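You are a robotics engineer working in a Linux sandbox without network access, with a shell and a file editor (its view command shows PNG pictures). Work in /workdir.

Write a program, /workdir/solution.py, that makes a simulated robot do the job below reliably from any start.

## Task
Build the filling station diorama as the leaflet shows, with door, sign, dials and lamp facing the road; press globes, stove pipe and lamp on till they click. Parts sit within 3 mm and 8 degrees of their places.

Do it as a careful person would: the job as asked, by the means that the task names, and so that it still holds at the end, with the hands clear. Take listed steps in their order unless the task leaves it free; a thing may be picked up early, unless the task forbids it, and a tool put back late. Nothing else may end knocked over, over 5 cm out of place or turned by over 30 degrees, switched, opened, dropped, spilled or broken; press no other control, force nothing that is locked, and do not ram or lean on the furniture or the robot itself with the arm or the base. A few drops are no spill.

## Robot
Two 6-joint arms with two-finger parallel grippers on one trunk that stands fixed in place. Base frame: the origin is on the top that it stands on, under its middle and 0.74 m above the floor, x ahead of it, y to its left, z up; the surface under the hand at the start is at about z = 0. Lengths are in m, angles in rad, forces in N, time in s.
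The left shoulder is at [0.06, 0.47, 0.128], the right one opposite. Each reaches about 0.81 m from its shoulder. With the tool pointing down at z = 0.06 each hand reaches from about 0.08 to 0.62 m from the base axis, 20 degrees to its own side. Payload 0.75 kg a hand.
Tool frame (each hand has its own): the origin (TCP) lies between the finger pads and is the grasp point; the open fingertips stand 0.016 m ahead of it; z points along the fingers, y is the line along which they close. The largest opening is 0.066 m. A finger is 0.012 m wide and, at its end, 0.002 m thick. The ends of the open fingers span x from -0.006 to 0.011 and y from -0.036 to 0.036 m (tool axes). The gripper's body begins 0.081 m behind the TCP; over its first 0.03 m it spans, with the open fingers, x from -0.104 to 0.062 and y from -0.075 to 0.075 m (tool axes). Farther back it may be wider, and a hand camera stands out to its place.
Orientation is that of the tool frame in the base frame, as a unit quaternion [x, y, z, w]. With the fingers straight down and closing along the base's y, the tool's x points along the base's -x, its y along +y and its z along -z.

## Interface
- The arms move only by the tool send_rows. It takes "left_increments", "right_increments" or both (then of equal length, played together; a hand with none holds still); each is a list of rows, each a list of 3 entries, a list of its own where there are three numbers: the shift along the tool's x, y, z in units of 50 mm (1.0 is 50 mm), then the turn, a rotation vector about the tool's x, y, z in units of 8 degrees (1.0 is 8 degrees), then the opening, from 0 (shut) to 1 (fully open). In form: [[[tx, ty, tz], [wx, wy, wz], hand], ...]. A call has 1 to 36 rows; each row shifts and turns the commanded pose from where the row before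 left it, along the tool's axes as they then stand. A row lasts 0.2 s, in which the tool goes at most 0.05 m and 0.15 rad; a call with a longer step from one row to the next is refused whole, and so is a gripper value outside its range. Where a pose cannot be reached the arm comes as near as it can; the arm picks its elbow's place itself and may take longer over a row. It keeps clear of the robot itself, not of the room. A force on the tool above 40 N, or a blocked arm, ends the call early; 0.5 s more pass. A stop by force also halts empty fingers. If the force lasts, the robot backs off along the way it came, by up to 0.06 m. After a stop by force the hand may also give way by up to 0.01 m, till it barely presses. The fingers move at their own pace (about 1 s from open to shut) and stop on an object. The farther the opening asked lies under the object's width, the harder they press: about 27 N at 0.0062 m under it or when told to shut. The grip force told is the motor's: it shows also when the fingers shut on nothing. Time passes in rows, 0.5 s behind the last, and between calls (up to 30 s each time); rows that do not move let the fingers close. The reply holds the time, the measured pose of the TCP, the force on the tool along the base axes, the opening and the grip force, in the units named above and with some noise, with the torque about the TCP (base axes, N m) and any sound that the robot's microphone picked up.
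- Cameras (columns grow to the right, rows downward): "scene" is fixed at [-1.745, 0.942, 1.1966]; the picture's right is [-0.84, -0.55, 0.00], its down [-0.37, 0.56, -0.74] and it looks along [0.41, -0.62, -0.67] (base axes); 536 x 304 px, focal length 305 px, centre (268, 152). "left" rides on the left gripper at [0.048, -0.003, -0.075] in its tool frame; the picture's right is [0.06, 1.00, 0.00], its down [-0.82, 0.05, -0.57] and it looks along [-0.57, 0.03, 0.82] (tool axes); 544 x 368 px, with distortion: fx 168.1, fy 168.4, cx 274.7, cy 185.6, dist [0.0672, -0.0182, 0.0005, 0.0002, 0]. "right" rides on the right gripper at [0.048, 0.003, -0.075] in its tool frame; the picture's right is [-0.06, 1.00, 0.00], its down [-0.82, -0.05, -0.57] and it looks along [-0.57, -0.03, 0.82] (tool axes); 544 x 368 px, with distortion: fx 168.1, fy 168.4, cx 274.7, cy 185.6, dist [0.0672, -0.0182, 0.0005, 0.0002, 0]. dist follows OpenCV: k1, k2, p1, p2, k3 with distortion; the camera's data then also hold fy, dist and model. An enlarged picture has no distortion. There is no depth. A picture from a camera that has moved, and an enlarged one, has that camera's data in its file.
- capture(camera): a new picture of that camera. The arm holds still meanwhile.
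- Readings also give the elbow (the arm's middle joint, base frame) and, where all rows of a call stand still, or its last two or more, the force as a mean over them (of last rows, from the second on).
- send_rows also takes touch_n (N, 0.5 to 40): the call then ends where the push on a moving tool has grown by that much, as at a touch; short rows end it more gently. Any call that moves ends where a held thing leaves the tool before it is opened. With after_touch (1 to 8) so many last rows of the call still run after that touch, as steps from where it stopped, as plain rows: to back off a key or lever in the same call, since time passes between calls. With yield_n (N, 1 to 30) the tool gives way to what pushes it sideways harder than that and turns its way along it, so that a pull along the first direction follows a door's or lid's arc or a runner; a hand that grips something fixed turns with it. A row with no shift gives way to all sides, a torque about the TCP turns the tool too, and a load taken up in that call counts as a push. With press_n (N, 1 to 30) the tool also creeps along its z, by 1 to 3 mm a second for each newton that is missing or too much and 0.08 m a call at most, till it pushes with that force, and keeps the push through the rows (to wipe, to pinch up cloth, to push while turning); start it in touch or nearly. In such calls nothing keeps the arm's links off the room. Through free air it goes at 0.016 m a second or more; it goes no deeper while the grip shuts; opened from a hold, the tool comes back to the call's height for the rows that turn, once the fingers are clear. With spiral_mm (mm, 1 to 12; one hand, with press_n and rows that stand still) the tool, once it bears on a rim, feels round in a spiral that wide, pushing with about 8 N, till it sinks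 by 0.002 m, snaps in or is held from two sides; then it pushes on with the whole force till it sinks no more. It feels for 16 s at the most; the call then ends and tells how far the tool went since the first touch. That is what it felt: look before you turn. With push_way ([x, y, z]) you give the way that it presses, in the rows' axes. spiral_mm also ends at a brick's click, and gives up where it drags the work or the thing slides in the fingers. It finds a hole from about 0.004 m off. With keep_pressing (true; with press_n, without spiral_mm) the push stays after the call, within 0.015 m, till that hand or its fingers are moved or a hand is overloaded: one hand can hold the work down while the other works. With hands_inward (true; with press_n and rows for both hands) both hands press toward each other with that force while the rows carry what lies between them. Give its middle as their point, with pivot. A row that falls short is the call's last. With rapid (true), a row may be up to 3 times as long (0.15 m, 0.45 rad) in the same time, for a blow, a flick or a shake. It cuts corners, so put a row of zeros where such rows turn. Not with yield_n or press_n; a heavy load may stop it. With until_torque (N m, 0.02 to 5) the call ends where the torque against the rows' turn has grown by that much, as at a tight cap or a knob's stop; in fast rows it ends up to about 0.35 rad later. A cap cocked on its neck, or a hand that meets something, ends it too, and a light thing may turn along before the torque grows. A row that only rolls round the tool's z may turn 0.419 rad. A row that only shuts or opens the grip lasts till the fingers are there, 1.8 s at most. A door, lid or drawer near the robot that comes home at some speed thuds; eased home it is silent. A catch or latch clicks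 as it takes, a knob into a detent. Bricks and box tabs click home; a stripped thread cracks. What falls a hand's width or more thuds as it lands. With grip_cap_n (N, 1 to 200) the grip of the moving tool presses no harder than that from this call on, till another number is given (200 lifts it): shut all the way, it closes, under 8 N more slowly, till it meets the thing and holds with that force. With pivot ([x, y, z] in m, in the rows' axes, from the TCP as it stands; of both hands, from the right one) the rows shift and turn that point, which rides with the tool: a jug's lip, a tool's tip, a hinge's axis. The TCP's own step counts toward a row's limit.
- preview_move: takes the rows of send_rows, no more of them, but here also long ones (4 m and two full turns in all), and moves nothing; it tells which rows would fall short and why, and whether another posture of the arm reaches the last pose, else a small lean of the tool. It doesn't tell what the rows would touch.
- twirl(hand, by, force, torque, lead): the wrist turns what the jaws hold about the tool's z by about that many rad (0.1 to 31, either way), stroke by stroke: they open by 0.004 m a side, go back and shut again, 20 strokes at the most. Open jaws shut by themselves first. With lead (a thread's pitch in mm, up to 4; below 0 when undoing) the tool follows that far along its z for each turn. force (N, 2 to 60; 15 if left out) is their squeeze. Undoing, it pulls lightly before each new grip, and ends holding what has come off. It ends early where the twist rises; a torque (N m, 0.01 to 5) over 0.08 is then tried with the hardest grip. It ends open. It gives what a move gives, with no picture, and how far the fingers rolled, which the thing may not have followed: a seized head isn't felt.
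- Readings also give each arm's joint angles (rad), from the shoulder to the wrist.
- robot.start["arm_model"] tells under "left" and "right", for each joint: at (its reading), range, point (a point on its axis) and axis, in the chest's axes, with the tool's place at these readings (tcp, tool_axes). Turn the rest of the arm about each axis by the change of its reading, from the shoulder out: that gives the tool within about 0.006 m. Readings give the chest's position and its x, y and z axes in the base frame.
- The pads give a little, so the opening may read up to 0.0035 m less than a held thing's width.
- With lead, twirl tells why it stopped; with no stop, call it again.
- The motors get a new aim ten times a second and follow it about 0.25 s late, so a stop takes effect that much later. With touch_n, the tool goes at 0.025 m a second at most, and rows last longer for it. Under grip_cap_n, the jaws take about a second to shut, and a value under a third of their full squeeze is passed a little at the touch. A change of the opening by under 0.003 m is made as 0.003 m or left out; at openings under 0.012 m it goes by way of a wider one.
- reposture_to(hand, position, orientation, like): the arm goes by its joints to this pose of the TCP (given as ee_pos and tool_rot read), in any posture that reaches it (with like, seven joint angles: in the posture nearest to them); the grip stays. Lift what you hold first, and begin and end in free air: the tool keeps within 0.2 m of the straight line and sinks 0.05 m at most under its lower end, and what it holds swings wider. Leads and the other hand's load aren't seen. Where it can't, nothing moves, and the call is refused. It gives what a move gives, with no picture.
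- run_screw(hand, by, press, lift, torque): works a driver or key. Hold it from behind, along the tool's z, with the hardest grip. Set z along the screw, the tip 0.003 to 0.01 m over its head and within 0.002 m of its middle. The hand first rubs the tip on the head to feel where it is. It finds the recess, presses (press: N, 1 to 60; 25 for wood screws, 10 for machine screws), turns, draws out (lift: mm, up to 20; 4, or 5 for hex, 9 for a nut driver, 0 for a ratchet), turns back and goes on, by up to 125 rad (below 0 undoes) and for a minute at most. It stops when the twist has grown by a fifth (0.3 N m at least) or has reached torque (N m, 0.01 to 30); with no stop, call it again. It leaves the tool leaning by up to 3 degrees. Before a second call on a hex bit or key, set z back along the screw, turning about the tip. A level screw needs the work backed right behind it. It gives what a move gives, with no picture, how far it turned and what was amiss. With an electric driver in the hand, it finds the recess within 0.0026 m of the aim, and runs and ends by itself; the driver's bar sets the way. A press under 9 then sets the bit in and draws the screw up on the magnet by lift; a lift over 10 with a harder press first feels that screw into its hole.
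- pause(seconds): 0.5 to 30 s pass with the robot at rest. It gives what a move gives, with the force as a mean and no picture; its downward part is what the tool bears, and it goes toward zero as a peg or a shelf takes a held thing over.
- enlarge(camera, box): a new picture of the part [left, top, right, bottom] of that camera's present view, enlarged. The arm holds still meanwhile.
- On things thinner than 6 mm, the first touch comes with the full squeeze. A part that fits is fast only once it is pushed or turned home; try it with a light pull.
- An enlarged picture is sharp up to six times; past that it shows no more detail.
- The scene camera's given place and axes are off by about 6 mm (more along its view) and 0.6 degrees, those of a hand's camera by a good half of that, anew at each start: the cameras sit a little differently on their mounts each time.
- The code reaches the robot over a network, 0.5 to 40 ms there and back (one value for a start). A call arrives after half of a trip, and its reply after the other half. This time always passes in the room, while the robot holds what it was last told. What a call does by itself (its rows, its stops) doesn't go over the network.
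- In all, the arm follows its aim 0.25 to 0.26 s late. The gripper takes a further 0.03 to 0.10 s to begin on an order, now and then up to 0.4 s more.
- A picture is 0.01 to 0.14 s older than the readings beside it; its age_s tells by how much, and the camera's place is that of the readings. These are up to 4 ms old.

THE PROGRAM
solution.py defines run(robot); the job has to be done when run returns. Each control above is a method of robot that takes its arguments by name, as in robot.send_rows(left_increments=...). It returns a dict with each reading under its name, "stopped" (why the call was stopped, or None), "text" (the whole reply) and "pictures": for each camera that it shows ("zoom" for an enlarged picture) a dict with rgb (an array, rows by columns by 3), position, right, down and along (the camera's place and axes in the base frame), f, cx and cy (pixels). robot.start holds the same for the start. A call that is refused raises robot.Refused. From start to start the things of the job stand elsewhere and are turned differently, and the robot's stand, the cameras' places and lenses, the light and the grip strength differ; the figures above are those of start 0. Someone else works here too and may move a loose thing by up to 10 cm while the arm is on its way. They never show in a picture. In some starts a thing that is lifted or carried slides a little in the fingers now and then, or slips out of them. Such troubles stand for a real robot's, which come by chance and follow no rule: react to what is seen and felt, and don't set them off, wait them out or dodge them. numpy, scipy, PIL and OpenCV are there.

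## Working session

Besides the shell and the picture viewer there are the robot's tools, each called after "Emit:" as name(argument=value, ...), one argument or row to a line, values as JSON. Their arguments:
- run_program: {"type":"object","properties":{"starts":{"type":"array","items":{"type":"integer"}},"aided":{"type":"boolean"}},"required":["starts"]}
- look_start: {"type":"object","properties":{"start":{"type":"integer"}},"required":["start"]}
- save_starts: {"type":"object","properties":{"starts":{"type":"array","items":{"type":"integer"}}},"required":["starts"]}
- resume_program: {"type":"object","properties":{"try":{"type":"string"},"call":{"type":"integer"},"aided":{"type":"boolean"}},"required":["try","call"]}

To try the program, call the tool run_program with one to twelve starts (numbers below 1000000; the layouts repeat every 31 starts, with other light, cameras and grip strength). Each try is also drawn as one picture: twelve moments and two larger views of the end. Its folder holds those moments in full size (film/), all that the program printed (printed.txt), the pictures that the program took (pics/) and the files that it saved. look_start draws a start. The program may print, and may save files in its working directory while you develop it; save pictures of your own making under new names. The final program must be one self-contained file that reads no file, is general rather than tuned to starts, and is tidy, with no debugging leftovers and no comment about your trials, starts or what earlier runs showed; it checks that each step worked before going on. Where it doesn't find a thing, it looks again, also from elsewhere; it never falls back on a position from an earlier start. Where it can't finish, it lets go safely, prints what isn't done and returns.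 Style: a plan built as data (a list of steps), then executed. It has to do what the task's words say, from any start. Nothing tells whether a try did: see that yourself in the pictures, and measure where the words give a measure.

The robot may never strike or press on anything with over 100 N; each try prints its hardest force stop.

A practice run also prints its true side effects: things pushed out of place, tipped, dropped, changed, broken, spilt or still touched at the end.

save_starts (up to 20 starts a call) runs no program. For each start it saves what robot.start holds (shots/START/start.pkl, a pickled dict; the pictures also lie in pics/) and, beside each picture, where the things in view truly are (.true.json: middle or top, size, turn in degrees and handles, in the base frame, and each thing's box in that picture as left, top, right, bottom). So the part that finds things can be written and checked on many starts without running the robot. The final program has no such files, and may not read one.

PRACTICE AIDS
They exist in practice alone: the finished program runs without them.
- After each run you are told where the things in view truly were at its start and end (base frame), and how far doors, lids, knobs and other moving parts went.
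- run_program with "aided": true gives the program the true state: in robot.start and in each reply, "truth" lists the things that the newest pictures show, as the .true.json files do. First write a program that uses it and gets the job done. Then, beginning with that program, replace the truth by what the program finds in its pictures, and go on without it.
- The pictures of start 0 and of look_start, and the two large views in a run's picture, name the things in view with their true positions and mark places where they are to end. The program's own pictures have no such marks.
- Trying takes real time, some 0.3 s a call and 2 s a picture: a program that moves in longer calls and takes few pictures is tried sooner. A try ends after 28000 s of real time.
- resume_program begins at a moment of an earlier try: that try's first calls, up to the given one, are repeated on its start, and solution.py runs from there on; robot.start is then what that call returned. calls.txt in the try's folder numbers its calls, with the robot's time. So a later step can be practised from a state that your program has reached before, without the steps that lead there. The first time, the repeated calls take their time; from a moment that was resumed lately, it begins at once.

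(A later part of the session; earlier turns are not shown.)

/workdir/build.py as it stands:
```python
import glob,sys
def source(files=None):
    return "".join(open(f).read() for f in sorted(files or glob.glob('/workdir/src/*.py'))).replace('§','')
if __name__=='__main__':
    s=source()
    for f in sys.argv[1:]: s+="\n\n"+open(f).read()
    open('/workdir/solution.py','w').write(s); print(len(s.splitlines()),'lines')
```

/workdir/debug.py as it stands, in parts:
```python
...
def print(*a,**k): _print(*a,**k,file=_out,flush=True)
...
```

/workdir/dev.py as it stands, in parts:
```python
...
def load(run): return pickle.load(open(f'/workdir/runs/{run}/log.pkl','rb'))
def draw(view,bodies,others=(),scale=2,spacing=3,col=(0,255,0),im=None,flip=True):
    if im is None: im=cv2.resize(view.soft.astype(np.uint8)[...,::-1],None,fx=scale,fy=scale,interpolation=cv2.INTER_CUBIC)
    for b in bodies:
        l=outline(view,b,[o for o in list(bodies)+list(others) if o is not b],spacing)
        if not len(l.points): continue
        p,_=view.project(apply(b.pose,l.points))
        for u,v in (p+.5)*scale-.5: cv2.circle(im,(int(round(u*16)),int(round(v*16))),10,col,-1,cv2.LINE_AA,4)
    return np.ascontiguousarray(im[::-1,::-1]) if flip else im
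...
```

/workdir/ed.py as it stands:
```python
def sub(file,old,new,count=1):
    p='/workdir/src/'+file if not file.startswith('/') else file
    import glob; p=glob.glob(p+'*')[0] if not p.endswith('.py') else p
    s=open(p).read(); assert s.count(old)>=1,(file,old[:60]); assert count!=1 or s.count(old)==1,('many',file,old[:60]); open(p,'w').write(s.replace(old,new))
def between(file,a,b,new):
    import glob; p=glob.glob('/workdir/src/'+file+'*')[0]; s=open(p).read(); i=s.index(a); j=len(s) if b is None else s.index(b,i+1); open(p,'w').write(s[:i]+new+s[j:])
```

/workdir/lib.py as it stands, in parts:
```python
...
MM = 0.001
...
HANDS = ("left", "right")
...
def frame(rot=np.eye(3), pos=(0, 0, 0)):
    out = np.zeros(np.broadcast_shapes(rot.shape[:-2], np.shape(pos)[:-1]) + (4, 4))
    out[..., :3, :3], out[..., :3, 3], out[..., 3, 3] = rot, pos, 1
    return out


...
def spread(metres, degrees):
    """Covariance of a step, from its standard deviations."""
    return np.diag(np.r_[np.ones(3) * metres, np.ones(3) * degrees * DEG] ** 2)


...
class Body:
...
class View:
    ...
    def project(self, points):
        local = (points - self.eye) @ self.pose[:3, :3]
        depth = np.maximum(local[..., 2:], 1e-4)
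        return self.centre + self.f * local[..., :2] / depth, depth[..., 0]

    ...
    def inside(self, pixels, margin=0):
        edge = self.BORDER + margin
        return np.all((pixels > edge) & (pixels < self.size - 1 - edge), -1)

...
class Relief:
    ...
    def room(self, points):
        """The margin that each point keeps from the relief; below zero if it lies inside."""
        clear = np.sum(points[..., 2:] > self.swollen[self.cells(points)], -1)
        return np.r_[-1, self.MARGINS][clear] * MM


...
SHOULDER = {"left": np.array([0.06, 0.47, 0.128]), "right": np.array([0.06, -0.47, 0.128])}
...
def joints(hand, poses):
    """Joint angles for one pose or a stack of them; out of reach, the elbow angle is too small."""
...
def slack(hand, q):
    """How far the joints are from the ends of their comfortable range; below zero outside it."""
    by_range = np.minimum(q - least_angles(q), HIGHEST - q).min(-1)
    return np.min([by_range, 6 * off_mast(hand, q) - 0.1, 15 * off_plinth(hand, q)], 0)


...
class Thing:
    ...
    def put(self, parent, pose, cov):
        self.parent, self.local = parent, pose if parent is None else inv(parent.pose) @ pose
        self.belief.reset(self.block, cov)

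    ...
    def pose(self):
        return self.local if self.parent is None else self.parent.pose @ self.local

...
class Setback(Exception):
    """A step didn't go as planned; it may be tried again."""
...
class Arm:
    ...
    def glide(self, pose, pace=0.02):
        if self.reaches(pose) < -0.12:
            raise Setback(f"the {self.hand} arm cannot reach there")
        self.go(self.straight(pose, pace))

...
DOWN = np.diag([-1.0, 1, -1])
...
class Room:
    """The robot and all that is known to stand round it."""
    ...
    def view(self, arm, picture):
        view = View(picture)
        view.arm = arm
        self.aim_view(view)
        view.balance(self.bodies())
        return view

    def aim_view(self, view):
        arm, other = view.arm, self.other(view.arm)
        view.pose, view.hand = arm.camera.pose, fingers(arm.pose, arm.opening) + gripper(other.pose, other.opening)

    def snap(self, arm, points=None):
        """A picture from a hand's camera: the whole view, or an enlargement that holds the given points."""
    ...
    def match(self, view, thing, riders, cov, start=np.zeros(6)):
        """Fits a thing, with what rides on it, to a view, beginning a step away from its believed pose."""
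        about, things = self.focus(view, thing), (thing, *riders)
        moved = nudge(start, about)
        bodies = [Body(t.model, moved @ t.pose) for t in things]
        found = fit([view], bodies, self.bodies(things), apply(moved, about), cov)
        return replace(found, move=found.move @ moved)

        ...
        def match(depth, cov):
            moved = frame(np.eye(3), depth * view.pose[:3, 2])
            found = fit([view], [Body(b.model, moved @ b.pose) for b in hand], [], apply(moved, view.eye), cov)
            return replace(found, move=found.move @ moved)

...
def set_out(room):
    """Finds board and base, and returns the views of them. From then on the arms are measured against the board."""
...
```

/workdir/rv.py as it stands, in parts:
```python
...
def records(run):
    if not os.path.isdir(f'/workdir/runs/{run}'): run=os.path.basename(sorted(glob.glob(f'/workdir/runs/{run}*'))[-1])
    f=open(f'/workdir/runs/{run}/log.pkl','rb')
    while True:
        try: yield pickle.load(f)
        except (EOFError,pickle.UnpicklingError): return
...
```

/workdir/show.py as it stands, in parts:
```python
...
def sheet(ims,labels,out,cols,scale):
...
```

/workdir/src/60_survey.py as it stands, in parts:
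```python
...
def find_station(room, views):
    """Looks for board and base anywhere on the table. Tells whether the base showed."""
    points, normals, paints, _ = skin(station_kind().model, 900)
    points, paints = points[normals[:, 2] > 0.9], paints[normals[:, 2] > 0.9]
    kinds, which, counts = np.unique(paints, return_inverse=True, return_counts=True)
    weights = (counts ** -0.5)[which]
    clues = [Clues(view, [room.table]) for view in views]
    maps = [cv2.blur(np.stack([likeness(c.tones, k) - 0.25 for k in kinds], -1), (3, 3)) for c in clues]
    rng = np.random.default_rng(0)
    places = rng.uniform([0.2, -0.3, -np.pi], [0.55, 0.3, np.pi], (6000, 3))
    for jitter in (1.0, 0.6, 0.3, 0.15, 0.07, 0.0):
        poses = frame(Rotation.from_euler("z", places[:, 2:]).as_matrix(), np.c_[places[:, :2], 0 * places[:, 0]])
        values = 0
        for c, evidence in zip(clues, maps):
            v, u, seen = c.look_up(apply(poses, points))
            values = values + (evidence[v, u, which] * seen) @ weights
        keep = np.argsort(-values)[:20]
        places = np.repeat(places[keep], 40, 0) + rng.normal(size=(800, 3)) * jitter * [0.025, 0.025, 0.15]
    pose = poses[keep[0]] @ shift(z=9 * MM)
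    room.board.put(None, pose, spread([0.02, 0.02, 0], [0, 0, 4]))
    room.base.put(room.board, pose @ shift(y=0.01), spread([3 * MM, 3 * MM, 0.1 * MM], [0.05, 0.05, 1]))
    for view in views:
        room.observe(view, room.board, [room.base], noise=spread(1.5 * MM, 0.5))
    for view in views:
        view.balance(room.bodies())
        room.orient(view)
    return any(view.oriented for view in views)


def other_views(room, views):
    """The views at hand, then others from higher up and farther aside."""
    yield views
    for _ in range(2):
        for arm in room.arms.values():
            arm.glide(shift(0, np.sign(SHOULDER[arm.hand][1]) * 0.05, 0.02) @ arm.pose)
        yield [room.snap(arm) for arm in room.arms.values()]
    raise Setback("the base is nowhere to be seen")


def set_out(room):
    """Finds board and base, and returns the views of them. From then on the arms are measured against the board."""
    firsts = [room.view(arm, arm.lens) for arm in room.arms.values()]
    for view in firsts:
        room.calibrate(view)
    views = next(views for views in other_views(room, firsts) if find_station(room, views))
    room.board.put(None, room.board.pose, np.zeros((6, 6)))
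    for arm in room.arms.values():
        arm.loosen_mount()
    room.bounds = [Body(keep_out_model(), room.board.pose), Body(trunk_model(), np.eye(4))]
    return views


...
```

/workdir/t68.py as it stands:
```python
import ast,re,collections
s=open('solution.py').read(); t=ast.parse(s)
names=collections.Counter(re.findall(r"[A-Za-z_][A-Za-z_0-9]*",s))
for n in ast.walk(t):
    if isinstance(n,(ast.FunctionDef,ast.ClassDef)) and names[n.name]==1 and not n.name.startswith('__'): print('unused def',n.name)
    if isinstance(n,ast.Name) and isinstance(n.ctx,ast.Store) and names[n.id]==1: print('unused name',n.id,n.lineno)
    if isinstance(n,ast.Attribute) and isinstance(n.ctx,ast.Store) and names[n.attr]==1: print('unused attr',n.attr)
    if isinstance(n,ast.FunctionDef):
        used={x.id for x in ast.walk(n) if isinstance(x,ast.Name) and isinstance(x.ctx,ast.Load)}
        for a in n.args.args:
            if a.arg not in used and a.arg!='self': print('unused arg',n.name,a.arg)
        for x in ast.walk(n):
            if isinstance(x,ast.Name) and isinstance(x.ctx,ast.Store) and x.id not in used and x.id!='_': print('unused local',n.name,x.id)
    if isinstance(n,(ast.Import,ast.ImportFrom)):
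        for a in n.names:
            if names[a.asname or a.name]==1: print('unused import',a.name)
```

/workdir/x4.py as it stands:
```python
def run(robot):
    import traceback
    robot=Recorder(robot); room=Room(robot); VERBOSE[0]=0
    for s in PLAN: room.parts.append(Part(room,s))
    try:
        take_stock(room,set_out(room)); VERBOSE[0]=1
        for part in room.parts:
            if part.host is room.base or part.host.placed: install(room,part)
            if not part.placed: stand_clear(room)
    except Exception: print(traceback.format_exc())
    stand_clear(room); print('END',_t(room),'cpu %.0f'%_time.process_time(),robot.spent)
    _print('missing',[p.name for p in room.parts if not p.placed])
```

```bash
cd /workdir && ls -d runs/*_start36 && cat > t79.py <<'E'
from rv import *
d=sorted(glob.glob('/workdir/runs/0[23]*_start36'))[-1]
start=next(records(os.path.basename(d)))[2]
class R: pass
r=R(); r.start=start; room=Room(r); V=set_out(room)
for v in V:
    room.aim_view(v); f=room.match(v,room.base,[],spread(1*MM,.2)); print(v.oriented,f.support,f.shape,f.count)
sheet([draw(v,[Body(room.base.model,room.base.pose),Body(room.board.model,room.board.pose)],[room.table],1.5,4) for v in V],['l','r'],'v/a.png',2,1)
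E
python t79.py; grep -E "^(STEP|Setback|FAILED|END)" $(ls -d runs/*_start36 | tail -1)/dbg.txt | cut -c1-80 | head -30
```

```text
runs/020_start36
runs/021_start36
False 0.0 0.0 0
True 0.5667172614773667 0.7833870740194747 347
STEP 39 t42 cpu 65 counter
STEP 96 t173 cpu 123 left side wall
STEP 128 t230 cpu 133 right side wall
STEP 171 t284 cpu 138 back wall
STEP 209 t346 cpu 144 shop front
STEP 244 t414 cpu 151 roof
STEP 276 t466 cpu 158 stove pipe
Setback: the stove pipe is not where it was thought to be.
STEP 325 t566 cpu 227 sign
STEP 361 t625 cpu 234 oil drum
STEP 398 t700 cpu 247 fence
STEP 436 t760 cpu 254 pump island
STEP 471 t813 cpu 265 red pump
STEP 504 t861 cpu 273 yellow pump
STEP 532 t905 cpu 280 lamp
STEP 588 t1012 cpu 310 red pump's globe
STEP 624 t1072 cpu 318 yellow pump's globe
END 659 t1144 cpu 324 {'send_rows': [452, 680.5514795780182], 'capture': [29, 17
```

View /workdir/v/a.png

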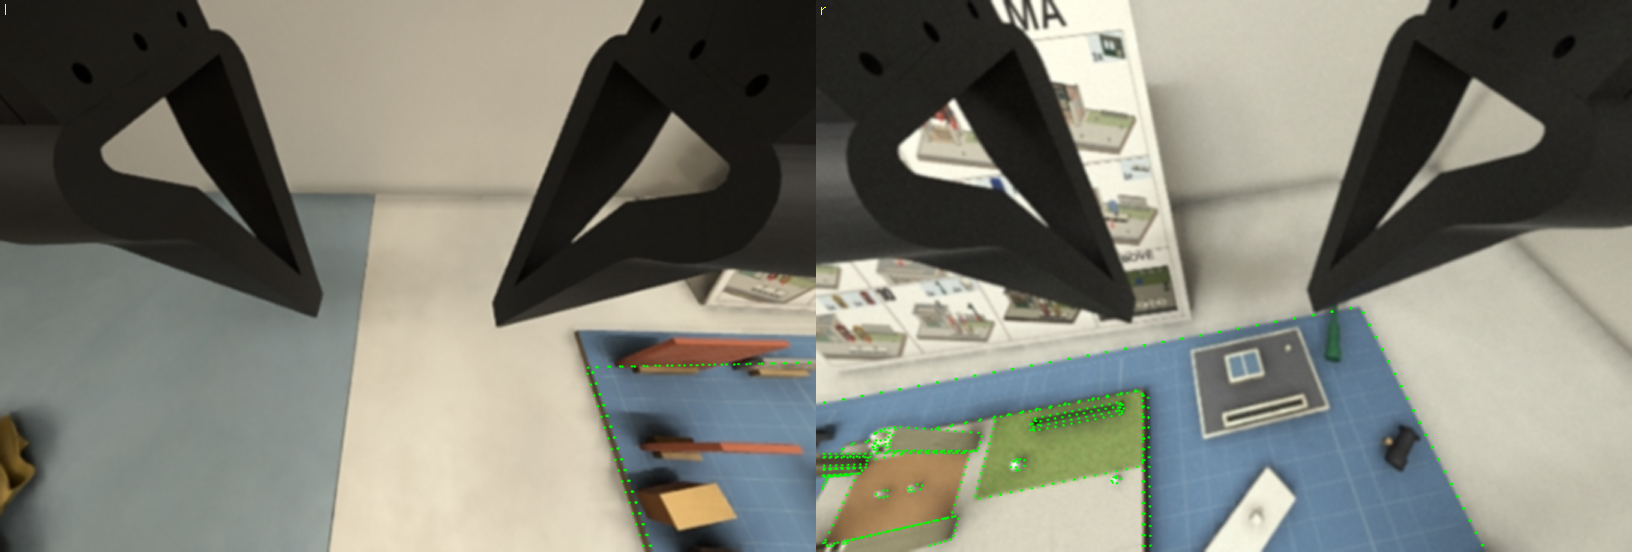

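```bash
cd /workdir && cat > t80.py <<'E'
from rv import *
seen={}
for d in sorted(glob.glob('/workdir/runs/0[23]*_start*'),reverse=True):
    st=int(d.split('start')[1])
    if st in seen or not os.path.exists(d+'/log.pkl'): continue
    s=next(records(os.path.basename(d)))[2]
    if s.get('time',1)>0.01: continue
    seen[st]=s
pickle.dump(seen,open('v/starts.pkl','wb'))
for st in sorted(seen,key=lambda k:(k%31,k)):
    s=seen[st]; print(st%31,st,np.round(s['left_ee_pos'],2),np.round(s['right_ee_pos'],2),np.round(s['left_tool_rot'],2),np.round(s['right_tool_rot'],2))
E
python t80.py
```

```text
0 31 [0.35 0.06 0.22] [ 0.37 -0.25  0.23] [ 0.    1.    0.01 -0.  ] [-0.    1.   -0.   -0.01]
0 62 [0.34 0.1  0.22] [ 0.29 -0.2   0.28] [ 0.    1.    0.01 -0.  ] [-0.  1. -0. -0.]
0 93 [0.28 0.06 0.27] [ 0.36 -0.27  0.25] [ 0.    1.    0.01 -0.  ] [-0.  1. -0. -0.]
0 124 [0.34 0.08 0.22] [ 0.36 -0.22  0.23] [ 0.    1.    0.01 -0.  ] [-0.  1. -0. -0.]
1 32 [0.32 0.15 0.23] [ 0.32 -0.15  0.23] [ 0.  1.  0. -0.] [-0.    1.   -0.01 -0.  ]
1 63 [0.27 0.1  0.28] [ 0.33 -0.12  0.26] [ 0.    1.    0.01 -0.  ] [-0.    1.   -0.01 -0.  ]
1 125 [0.32 0.14 0.27] [ 0.33 -0.13  0.23] [ 0.  1.  0. -0.] [-0.  1. -0. -0.]
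2 33 [0.32 0.15 0.23] [ 0.33 -0.13  0.23] [ 0.  1.  0. -0.] [-0.  1. -0. -0.]
2 126 [0.33 0.13 0.26] [ 0.32 -0.14  0.23] [ 0.    1.    0.01 -0.  ] [-0.    1.   -0.01 -0.01]
3 34 [0.33 0.13 0.25] [ 0.32 -0.16  0.28] [ 0.    1.    0.01 -0.  ] [-0.    1.   -0.   -0.01]
3 65 [0.32 0.15 0.23] [ 0.31 -0.16  0.23] [ 0.    1.    0.01 -0.  ] [-0.  1. -0. -0.]
3 127 [0.37 0.2  0.22] [ 0.34 -0.11  0.22] [ 0.  1.  0. -0.] [-0.    1.   -0.01 -0.01]
4 35 [0.34 0.1  0.22] [ 0.3  -0.19  0.3 ] [ 0.  1.  0. -0.] [-0.  1. -0. -0.]
4 66 [0.33 0.13 0.23] [ 0.31 -0.16  0.23] [ 0.    1.    0.01 -0.  ] [-0.    1.   -0.01 -0.  ]
4 128 [0.34 0.1  0.22] [ 0.31 -0.17  0.3 ] [ 0.    1.    0.01 -0.  ] [-0.  1. -0. -0.]
5 36 [0.4  0.47 0.22] [ 0.4  -0.34  0.23] [-0.    1.    0.   -0.01] [-0.  1. -0. -0.]
5 67 [0.35 0.04 0.22] [ 0.37 -0.32  0.23] [ 0.    1.    0.01 -0.  ] [-0.  1. -0. -0.]
5 129 [0.29 0.01 0.22] [ 0.3  -0.3   0.31] [ 0.    1.    0.01 -0.  ] [-0.  1. -0. -0.]
6 37 [0.33 0.12 0.22] [ 0.3  -0.18  0.3 ] [ 0.    1.    0.01 -0.  ] [-0.  1. -0. -0.]
6 68 [0.32 0.15 0.23] [ 0.3  -0.18  0.29] [ 0.    1.    0.01 -0.  ] [-0.  1. -0. -0.]
6 130 [0.33 0.12 0.22] [ 0.32 -0.14  0.27] [ 0.    1.    0.01 -0.  ] [-0.  1. -0. -0.]
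7 38 [0.34 0.09 0.22] [ 0.32 -0.14  0.27] [ 0.    1.    0.01 -0.  ] [-0.  1. -0. -0.]
7 100 [0.33 0.13 0.25] [ 0.36 -0.21  0.23] [ 0.    1.    0.01 -0.  ] [-0.    1.   -0.   -0.01]
7 131 [0.33 0.13 0.23] [ 0.36 -0.22  0.23] [ 0.    1.    0.01 -0.  ] [-0.  1. -0. -0.]
8 39 [0.32 0.15 0.23] [ 0.31 -0.16  0.23] [ 0.    1.    0.01 -0.  ] [-0.  1. -0. -0.]
8 101 [0.33 0.12 0.22] [ 0.33 -0.12  0.22] [ 0.    1.    0.01 -0.  ] [-0.    1.   -0.   -0.01]
8 132 [0.31 0.18 0.26] [ 0.27 -0.1   0.28] [ 0.  1.  0. -0.] [-0.    1.   -0.01 -0.  ]
9 40 [0.34 0.1  0.22] [ 0.36 -0.21  0.23] [ 0.    1.    0.01 -0.  ] [-0.  1. -0. -0.]
9 102 [0.33 0.13 0.25] [ 0.33 -0.13  0.22] [ 0.    1.    0.01 -0.  ] [-0.    1.   -0.01 -0.  ]
9 133 [0.32 0.16 0.23] [ 0.36 -0.21  0.23] [ 0.    1.    0.01 -0.  ] [-0.    1.   -0.   -0.01]
10 41 [0.35 0.06 0.22] [ 0.34 -0.25  0.26] [ 0.    1.    0.01 -0.  ] [-0.    1.   -0.   -0.01]
10 103 [0.34 0.1  0.22] [ 0.33 -0.26  0.29] [ 0.    1.    0.01 -0.  ] [-0.  1. -0. -0.]
10 134 [0.35 0.04 0.22] [ 0.35 -0.22  0.25] [ 0.    1.    0.01 -0.  ] [-0.  1. -0. -0.]
11 11 [0.34 0.11 0.27] [ 0.34 -0.24  0.23] [ 0.    1.    0.01 -0.  ] [-0.  1. -0. -0.]
11 42 [0.33 0.13 0.23] [ 0.32 -0.14  0.23] [ 0.    1.    0.01 -0.  ] [-0.    1.   -0.01 -0.  ]
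11 104 [0.33 0.12 0.22] [ 0.32 -0.15  0.23] [ 0.    1.    0.01 -0.  ] [-0.  1. -0. -0.]
11 135 [0.34 0.1  0.26] [ 0.32 -0.15  0.23] [ 0.    1.    0.01 -0.  ] [-0.  1. -0. -0.]
12 43 [0.31 0.16 0.23] [ 0.33 -0.11  0.22] [ 0.    1.    0.01 -0.  ] [-0.    1.   -0.01 -0.01]
12 105 [0.33 0.12 0.25] [ 0.34 -0.1   0.25] [ 0.    1.    0.01 -0.  ] [-0.    1.   -0.01 -0.01]
12 136 [0.31 0.17 0.27] [ 0.32 -0.15  0.27] [ 0.  1.  0. -0.] [-0.  1. -0. -0.]
13 13 [0.32 0.14 0.23] [ 0.28 -0.07  0.27] [ 0.    1.    0.01 -0.  ] [-0.    1.   -0.01 -0.  ]
13 44 [0.32 0.14 0.22] [ 0.33 -0.13  0.22] [ 0.    1.    0.01 -0.  ] [-0.    1.   -0.01 -0.01]
13 106 [0.32 0.15 0.26] [ 0.32 -0.14  0.22] [ 0.    1.    0.01 -0.  ] [-0.    1.   -0.01 -0.01]
14 45 [0.35 0.05 0.22] [ 0.4  -0.27  0.23] [ 0.    1.    0.01 -0.  ] [-0.    1.   -0.   -0.01]
14 76 [0.28 0.06 0.27] [ 0.36 -0.28  0.26] [ 0.    1.    0.01 -0.  ] [-0.    1.   -0.   -0.01]
14 107 [0.29 0.02 0.22] [ 0.38 -0.23  0.23] [ 0.    1.    0.01 -0.  ] [-0.    1.   -0.   -0.01]
15 15 [0.31 0.16 0.23] [ 0.34 -0.1   0.22] [ 0.  1.  0. -0.] [-0.    1.   -0.01 -0.  ]
15 46 [0.32 0.15 0.23] [ 0.33 -0.13  0.22] [ 0.  1.  0. -0.] [-0.  1. -0. -0.]
15 108 [0.33 0.13 0.22] [ 0.31 -0.16  0.26] [ 0.    1.    0.01 -0.01] [-0.    1.   -0.   -0.01]
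16 16 [0.28 0.08 0.28] [ 0.32 -0.14  0.23] [ 0.    1.    0.01 -0.  ] [-0.    1.   -0.01 -0.  ]
16 109 [0.33 0.12 0.22] [ 0.36 -0.22  0.23] [ 0.    1.    0.01 -0.  ] [-0.  1. -0. -0.]
17 48 [0.32 0.14 0.26] [ 0.36 -0.21  0.23] [ 0.    1.    0.01 -0.  ] [-0.    1.   -0.   -0.01]
17 110 [0.27 0.09 0.28] [ 0.31 -0.16  0.23] [ 0.    1.    0.01 -0.  ] [-0.  1. -0. -0.]
18 18 [0.29 0.02 0.22] [ 0.31 -0.28  0.29] [ 0.    1.    0.01 -0.  ] [-0.  1. -0. -0.]
18 49 [0.29 0.01 0.22] [ 0.3  -0.29  0.29] [ 0.    1.    0.01 -0.  ] [-0.  1. -0. -0.]
18 111 [ 0.29 -0.    0.22] [ 0.35 -0.4   0.25] [ 0.    1.    0.01 -0.  ] [ 0.    1.   -0.   -0.01]
19 19 [0.34 0.09 0.22] [ 0.32 -0.16  0.23] [ 0.    1.    0.01 -0.  ] [-0.  1. -0. -0.]
19 50 [0.34 0.09 0.22] [ 0.31 -0.17  0.27] [ 0.    1.    0.01 -0.01] [-0.  1. -0. -0.]
19 112 [0.33 0.12 0.27] [ 0.36 -0.2   0.23] [ 0.    1.    0.01 -0.  ] [-0.  1. -0. -0.]
20 51 [0.33 0.12 0.23] [ 0.31 -0.16  0.23] [ 0.    1.    0.01 -0.  ] [-0.    1.   -0.   -0.01]
20 113 [0.33 0.11 0.22] [ 0.35 -0.22  0.23] [ 0.    1.    0.01 -0.  ] [-0.    1.   -0.   -0.01]
21 52 [0.33 0.13 0.26] [ 0.31 -0.16  0.23] [ 0.    1.    0.01 -0.  ] [-0.  1. -0. -0.]
21 114 [0.33 0.13 0.23] [ 0.32 -0.15  0.27] [ 0.    1.    0.01 -0.  ] [-0.  1. -0. -0.]
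22 22 [0.32 0.15 0.23] [ 0.31 -0.16  0.23] [ 0.    1.    0.01 -0.  ] [-0.    1.   -0.01 -0.  ]
22 115 [0.31 0.16 0.27] [ 0.26 -0.12  0.28] [ 0.    1.    0.01 -0.  ] [-0.    1.   -0.01 -0.  ]
23 54 [0.28 0.05 0.27] [ 0.41 -0.28  0.23] [ 0.    1.    0.01 -0.  ] [-0.    1.   -0.   -0.01]
23 116 [0.35 0.04 0.22] [ 0.3  -0.19  0.27] [ 0.    1.    0.01 -0.  ] [-0.    1.   -0.01 -0.  ]
24 24 [0.32 0.15 0.23] [ 0.31 -0.16  0.28] [ 0.  1.  0. -0.] [-0.  1. -0. -0.]
24 117 [0.33 0.11 0.23] [ 0.32 -0.16  0.28] [ 0.    1.    0.01 -0.  ] [-0.  1. -0. -0.]
25 56 [0.34 0.08 0.22] [ 0.3  -0.19  0.3 ] [ 0.    1.    0.01 -0.  ] [-0.  1. -0. -0.]
25 118 [0.35 0.06 0.22] [ 0.35 -0.22  0.23] [ 0.    1.    0.01 -0.  ] [-0.  1. -0. -0.]
26 57 [0.33 0.11 0.22] [ 0.33 -0.14  0.22] [ 0.    1.    0.01 -0.  ] [-0.    1.   -0.01 -0.01]
26 119 [0.33 0.13 0.23] [ 0.33 -0.12  0.22] [ 0.    1.    0.01 -0.  ] [-0.    1.   -0.01 -0.01]
27 27 [0.34 0.09 0.25] [ 0.31 -0.16  0.23] [ 0.    1.    0.01 -0.  ] [-0.    1.   -0.01 -0.  ]
27 58 [0.32 0.14 0.27] [ 0.31 -0.17  0.26] [ 0.    1.    0.01 -0.  ] [-0.    1.   -0.01 -0.  ]
27 120 [0.33 0.12 0.22] [ 0.31 -0.16  0.22] [ 0.    1.    0.01 -0.  ] [-0.    1.   -0.01 -0.  ]
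28 28 [0.34 0.09 0.22] [ 0.32 -0.16  0.25] [ 0.    1.    0.01 -0.  ] [-0.  1. -0. -0.]
28 121 [0.34 0.09 0.22] [ 0.32 -0.15  0.23] [ 0.    1.    0.01 -0.  ] [-0.    1.   -0.01 -0.  ]
29 60 [0.32 0.15 0.22] [ 0.32 -0.15  0.23] [ 0.    1.    0.01 -0.  ] [-0.    1.   -0.01 -0.  ]
29 122 [0.33 0.12 0.26] [ 0.36 -0.21  0.23] [ 0.    1.    0.01 -0.  ] [-0.  1. -0. -0.]
30 61 [0.28 0.06 0.27] [ 0.3  -0.19  0.3 ] [ 0.    1.    0.01 -0.  ] [-0.  1. -0. -0.]
30 92 [0.34 0.08 0.22] [ 0.42 -0.3   0.23] [ 0.    1.    0.01 -0.  ] [-0.    1.   -0.   -0.01]
30 123 [0.35 0.07 0.22] [ 0.3  -0.19  0.29] [ 0.    1.    0.01 -0.  ] [-0.    1.   -0.01 -0.  ]
```

```bash
cd /workdir && python - <<'E'
from ed import *
sub('60','''Tells whether the base showed."""''','''Tells whether the base showed, and lies in every view."""''')
sub('60','''    room.board.put(None, pose, spread([0.02, 0.02, 0], [0, 0, 4]))
''','''    if not all(view.inside(view.project(pose[:3, 3])[0]) for view in views):
        return False
    room.board.put(None, pose, spread([0.02, 0.02, 0], [0, 0, 4]))
''')
between('60','def other_views(room, views):','def set_out(','''def lookouts(room, views):
    """The views at hand, then others from high over the middle of the table."""
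    yield views
    for x, y, z in (0.33, 0.15, 0.24), (0.27, 0.13, 0.28):
        for arm in sorted(room.arms.values(), key=lambda arm: abs(arm.pose[1, 3])):
            arm.glide(frame(DOWN, [x, np.sign(SHOULDER[arm.hand][1]) * y, z]))
        yield [room.snap(arm) for arm in room.arms.values()]
    raise Setback("the base is nowhere to be seen")


''')
sub('60','other_views(room, firsts)','lookouts(room, firsts)')
E
sed -n 14,75p src/60_survey.py
cat > t78.py <<'E'
"set_out on all logged starts: which ones need a second look"
from rv import *
S=pickle.load(open('v/starts.pkl','rb'))
class R: pass
for st,start in S.items():
    if abs(start['left_ee_pos'][1])<.17 and abs(start['right_ee_pos'][1])<.24: continue
    r=R(); r.start=start; room=Room(r)
    try: V=set_out(room); print(st,[v.oriented for v in V],room.base.pose[:2,3].round(3),np.degrees(np.arctan2(room.base.pose[1,0],room.base.pose[0,0])).round(1))
    except Exception as e: print(st,'second look',repr(e)[:60]); continue
for h in HANDS:
    a=room.arms[h]; s=np.sign(SHOULDER[h][1])
    print(h,[slack(h,joints(h,frame(DOWN,[x,s*y,z]))).round(2) for x,y,z in ((0.33, 0.15, 0.24), (0.27, 0.13, 0.28),(0.28,0.12,0.27))])
E
python t78.py
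```

```text
                       decal("+z", top, (138, (-79, -60)), "road"), decal("+z", top, ((-113, -17), (21, 82)), "floor"),
                       decal("+z", top, ((-1, 138), (38, 99)), "grass")]), [UPRIGHT], 1)


def find_station(room, views):
    """Looks for board and base anywhere on the table. Tells whether the base showed, and lies in every view."""
    points, normals, paints, _ = skin(station_kind().model, 900)
    points, paints = points[normals[:, 2] > 0.9], paints[normals[:, 2] > 0.9]
    kinds, which, counts = np.unique(paints, return_inverse=True, return_counts=True)
    weights = (counts ** -0.5)[which]
    clues = [Clues(view, [room.table]) for view in views]
    maps = [cv2.blur(np.stack([likeness(c.tones, k) - 0.25 for k in kinds], -1), (3, 3)) for c in clues]
    rng = np.random.default_rng(0)
    places = rng.uniform([0.2, -0.3, -np.pi], [0.55, 0.3, np.pi], (6000, 3))
    for jitter in (1.0, 0.6, 0.3, 0.15, 0.07, 0.0):
        poses = frame(Rotation.from_euler("z", places[:, 2:]).as_matrix(), np.c_[places[:, :2], 0 * places[:, 0]])
        values = 0
        for c, evidence in zip(clues, maps):
            v, u, seen = c.look_up(apply(poses, points))
            values = values + (evidence[v, u, which] * seen) @ weights
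        keep = np.argsort(-values)[:20]
        places = np.repeat(places[keep], 40, 0) + rng.normal(size=(800, 3)) * jitter * [0.025, 0.025, 0.15]
    pose = poses[keep[0]] @ shift(z=9 * MM)
    if not all(view.inside(view.project(pose[:3, 3])[0]) for view in views):
        return False
    room.board.put(None, pose, spread([0.02, 0.02, 0], [0, 0, 4]))
    room.base.put(room.board, pose @ shift(y=0.01), spread([3 * MM, 3 * MM, 0.1 * MM], [0.05, 0.05, 1]))
    for view in views:
        room.observe(view, room.board, [room.base], noise=spread(1.5 * MM, 0.5))
    for view in views:
        view.balance(room.bodies())
        room.orient(view)
    return any(view.oriented for view in views)


def lookouts(room, views):
    """The views at hand, then others from high over the middle of the table."""
    yield views
    for x, y, z in (0.33, 0.15, 0.24), (0.27, 0.13, 0.28):
        for arm in sorted(room.arms.values(), key=lambda arm: abs(arm.pose[1, 3])):
            arm.glide(frame(DOWN, [x, np.sign(SHOULDER[arm.hand][1]) * y, z]))
        yield [room.snap(arm) for arm in room.arms.values()]
    raise Setback("the base is nowhere to be seen")


def set_out(room):
    """Finds board and base, and returns the views of them. From then on the arms are measured against the board."""
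    firsts = [room.view(arm, arm.lens) for arm in room.arms.values()]
    for view in firsts:
        room.calibrate(view)
    views = next(views for views in lookouts(room, firsts) if find_station(room, views))
    room.board.put(None, room.board.pose, np.zeros((6, 6)))
    for arm in room.arms.values():
        arm.loosen_mount()
    room.bounds = [Body(keep_out_model(), room.board.pose), Body(trunk_model(), np.eye(4))]
    return views


def overlook(room, arm, pose):
    """The whole view from a pose, and enlargements of the ground before the fingers."""
    room.travel(arm, pose)
    room.look(arm)
136 [np.True_, np.True_] [ 0.377 -0.015] -91.6
132 [np.True_, np.True_] [ 0.372 -0.011] -91.3
129 [np.True_, np.True_] [ 0.325 -0.107] -87.7
127 [np.True_, np.True_] [ 0.327 -0.01 ] -92.7
111 [np.True_, np.True_] [ 0.325 -0.11 ] -89.1
103 [np.True_, np.True_] [ 0.376 -0.06 ] -91.2
76 [np.True_, np.True_] [ 0.326 -0.059] -91.1
54 [np.True_, np.True_] [ 0.378 -0.107] -88.6
93 [np.True_, np.True_] [ 0.375 -0.058] -90.3
92 second look AttributeError("'R' object has no attribute 'Refused'")
67 [np.True_, np.True_] [ 0.324 -0.112] -87.9
41 [np.True_, np.True_] [ 0.377 -0.061] -91.1
18 [np.True_, np.True_] [ 0.323 -0.111] -89.5
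36 second look AttributeError("'R' object has no attribute 'Refused'")
49 [np.True_, np.True_] [ 0.322 -0.111] -89.7
45 second look AttributeError("'R' object has no attribute 'Refused'")
31 [np.True_, np.True_] [ 0.375 -0.059] -90.3
left [np.float64(0.45), np.float64(0.33), np.float64(0.35)]
right [np.float64(0.45), np.float64(0.33), np.float64(0.35)]
```

```bash
cd /workdir && python build.py && python t68.py; awk 'length>120' solution.py; python build.py debug.py x4.py && rm -rf runs/01[0-9]_*/log.pkl
```

```text
2676 lines
unused def run
2817 lines
```

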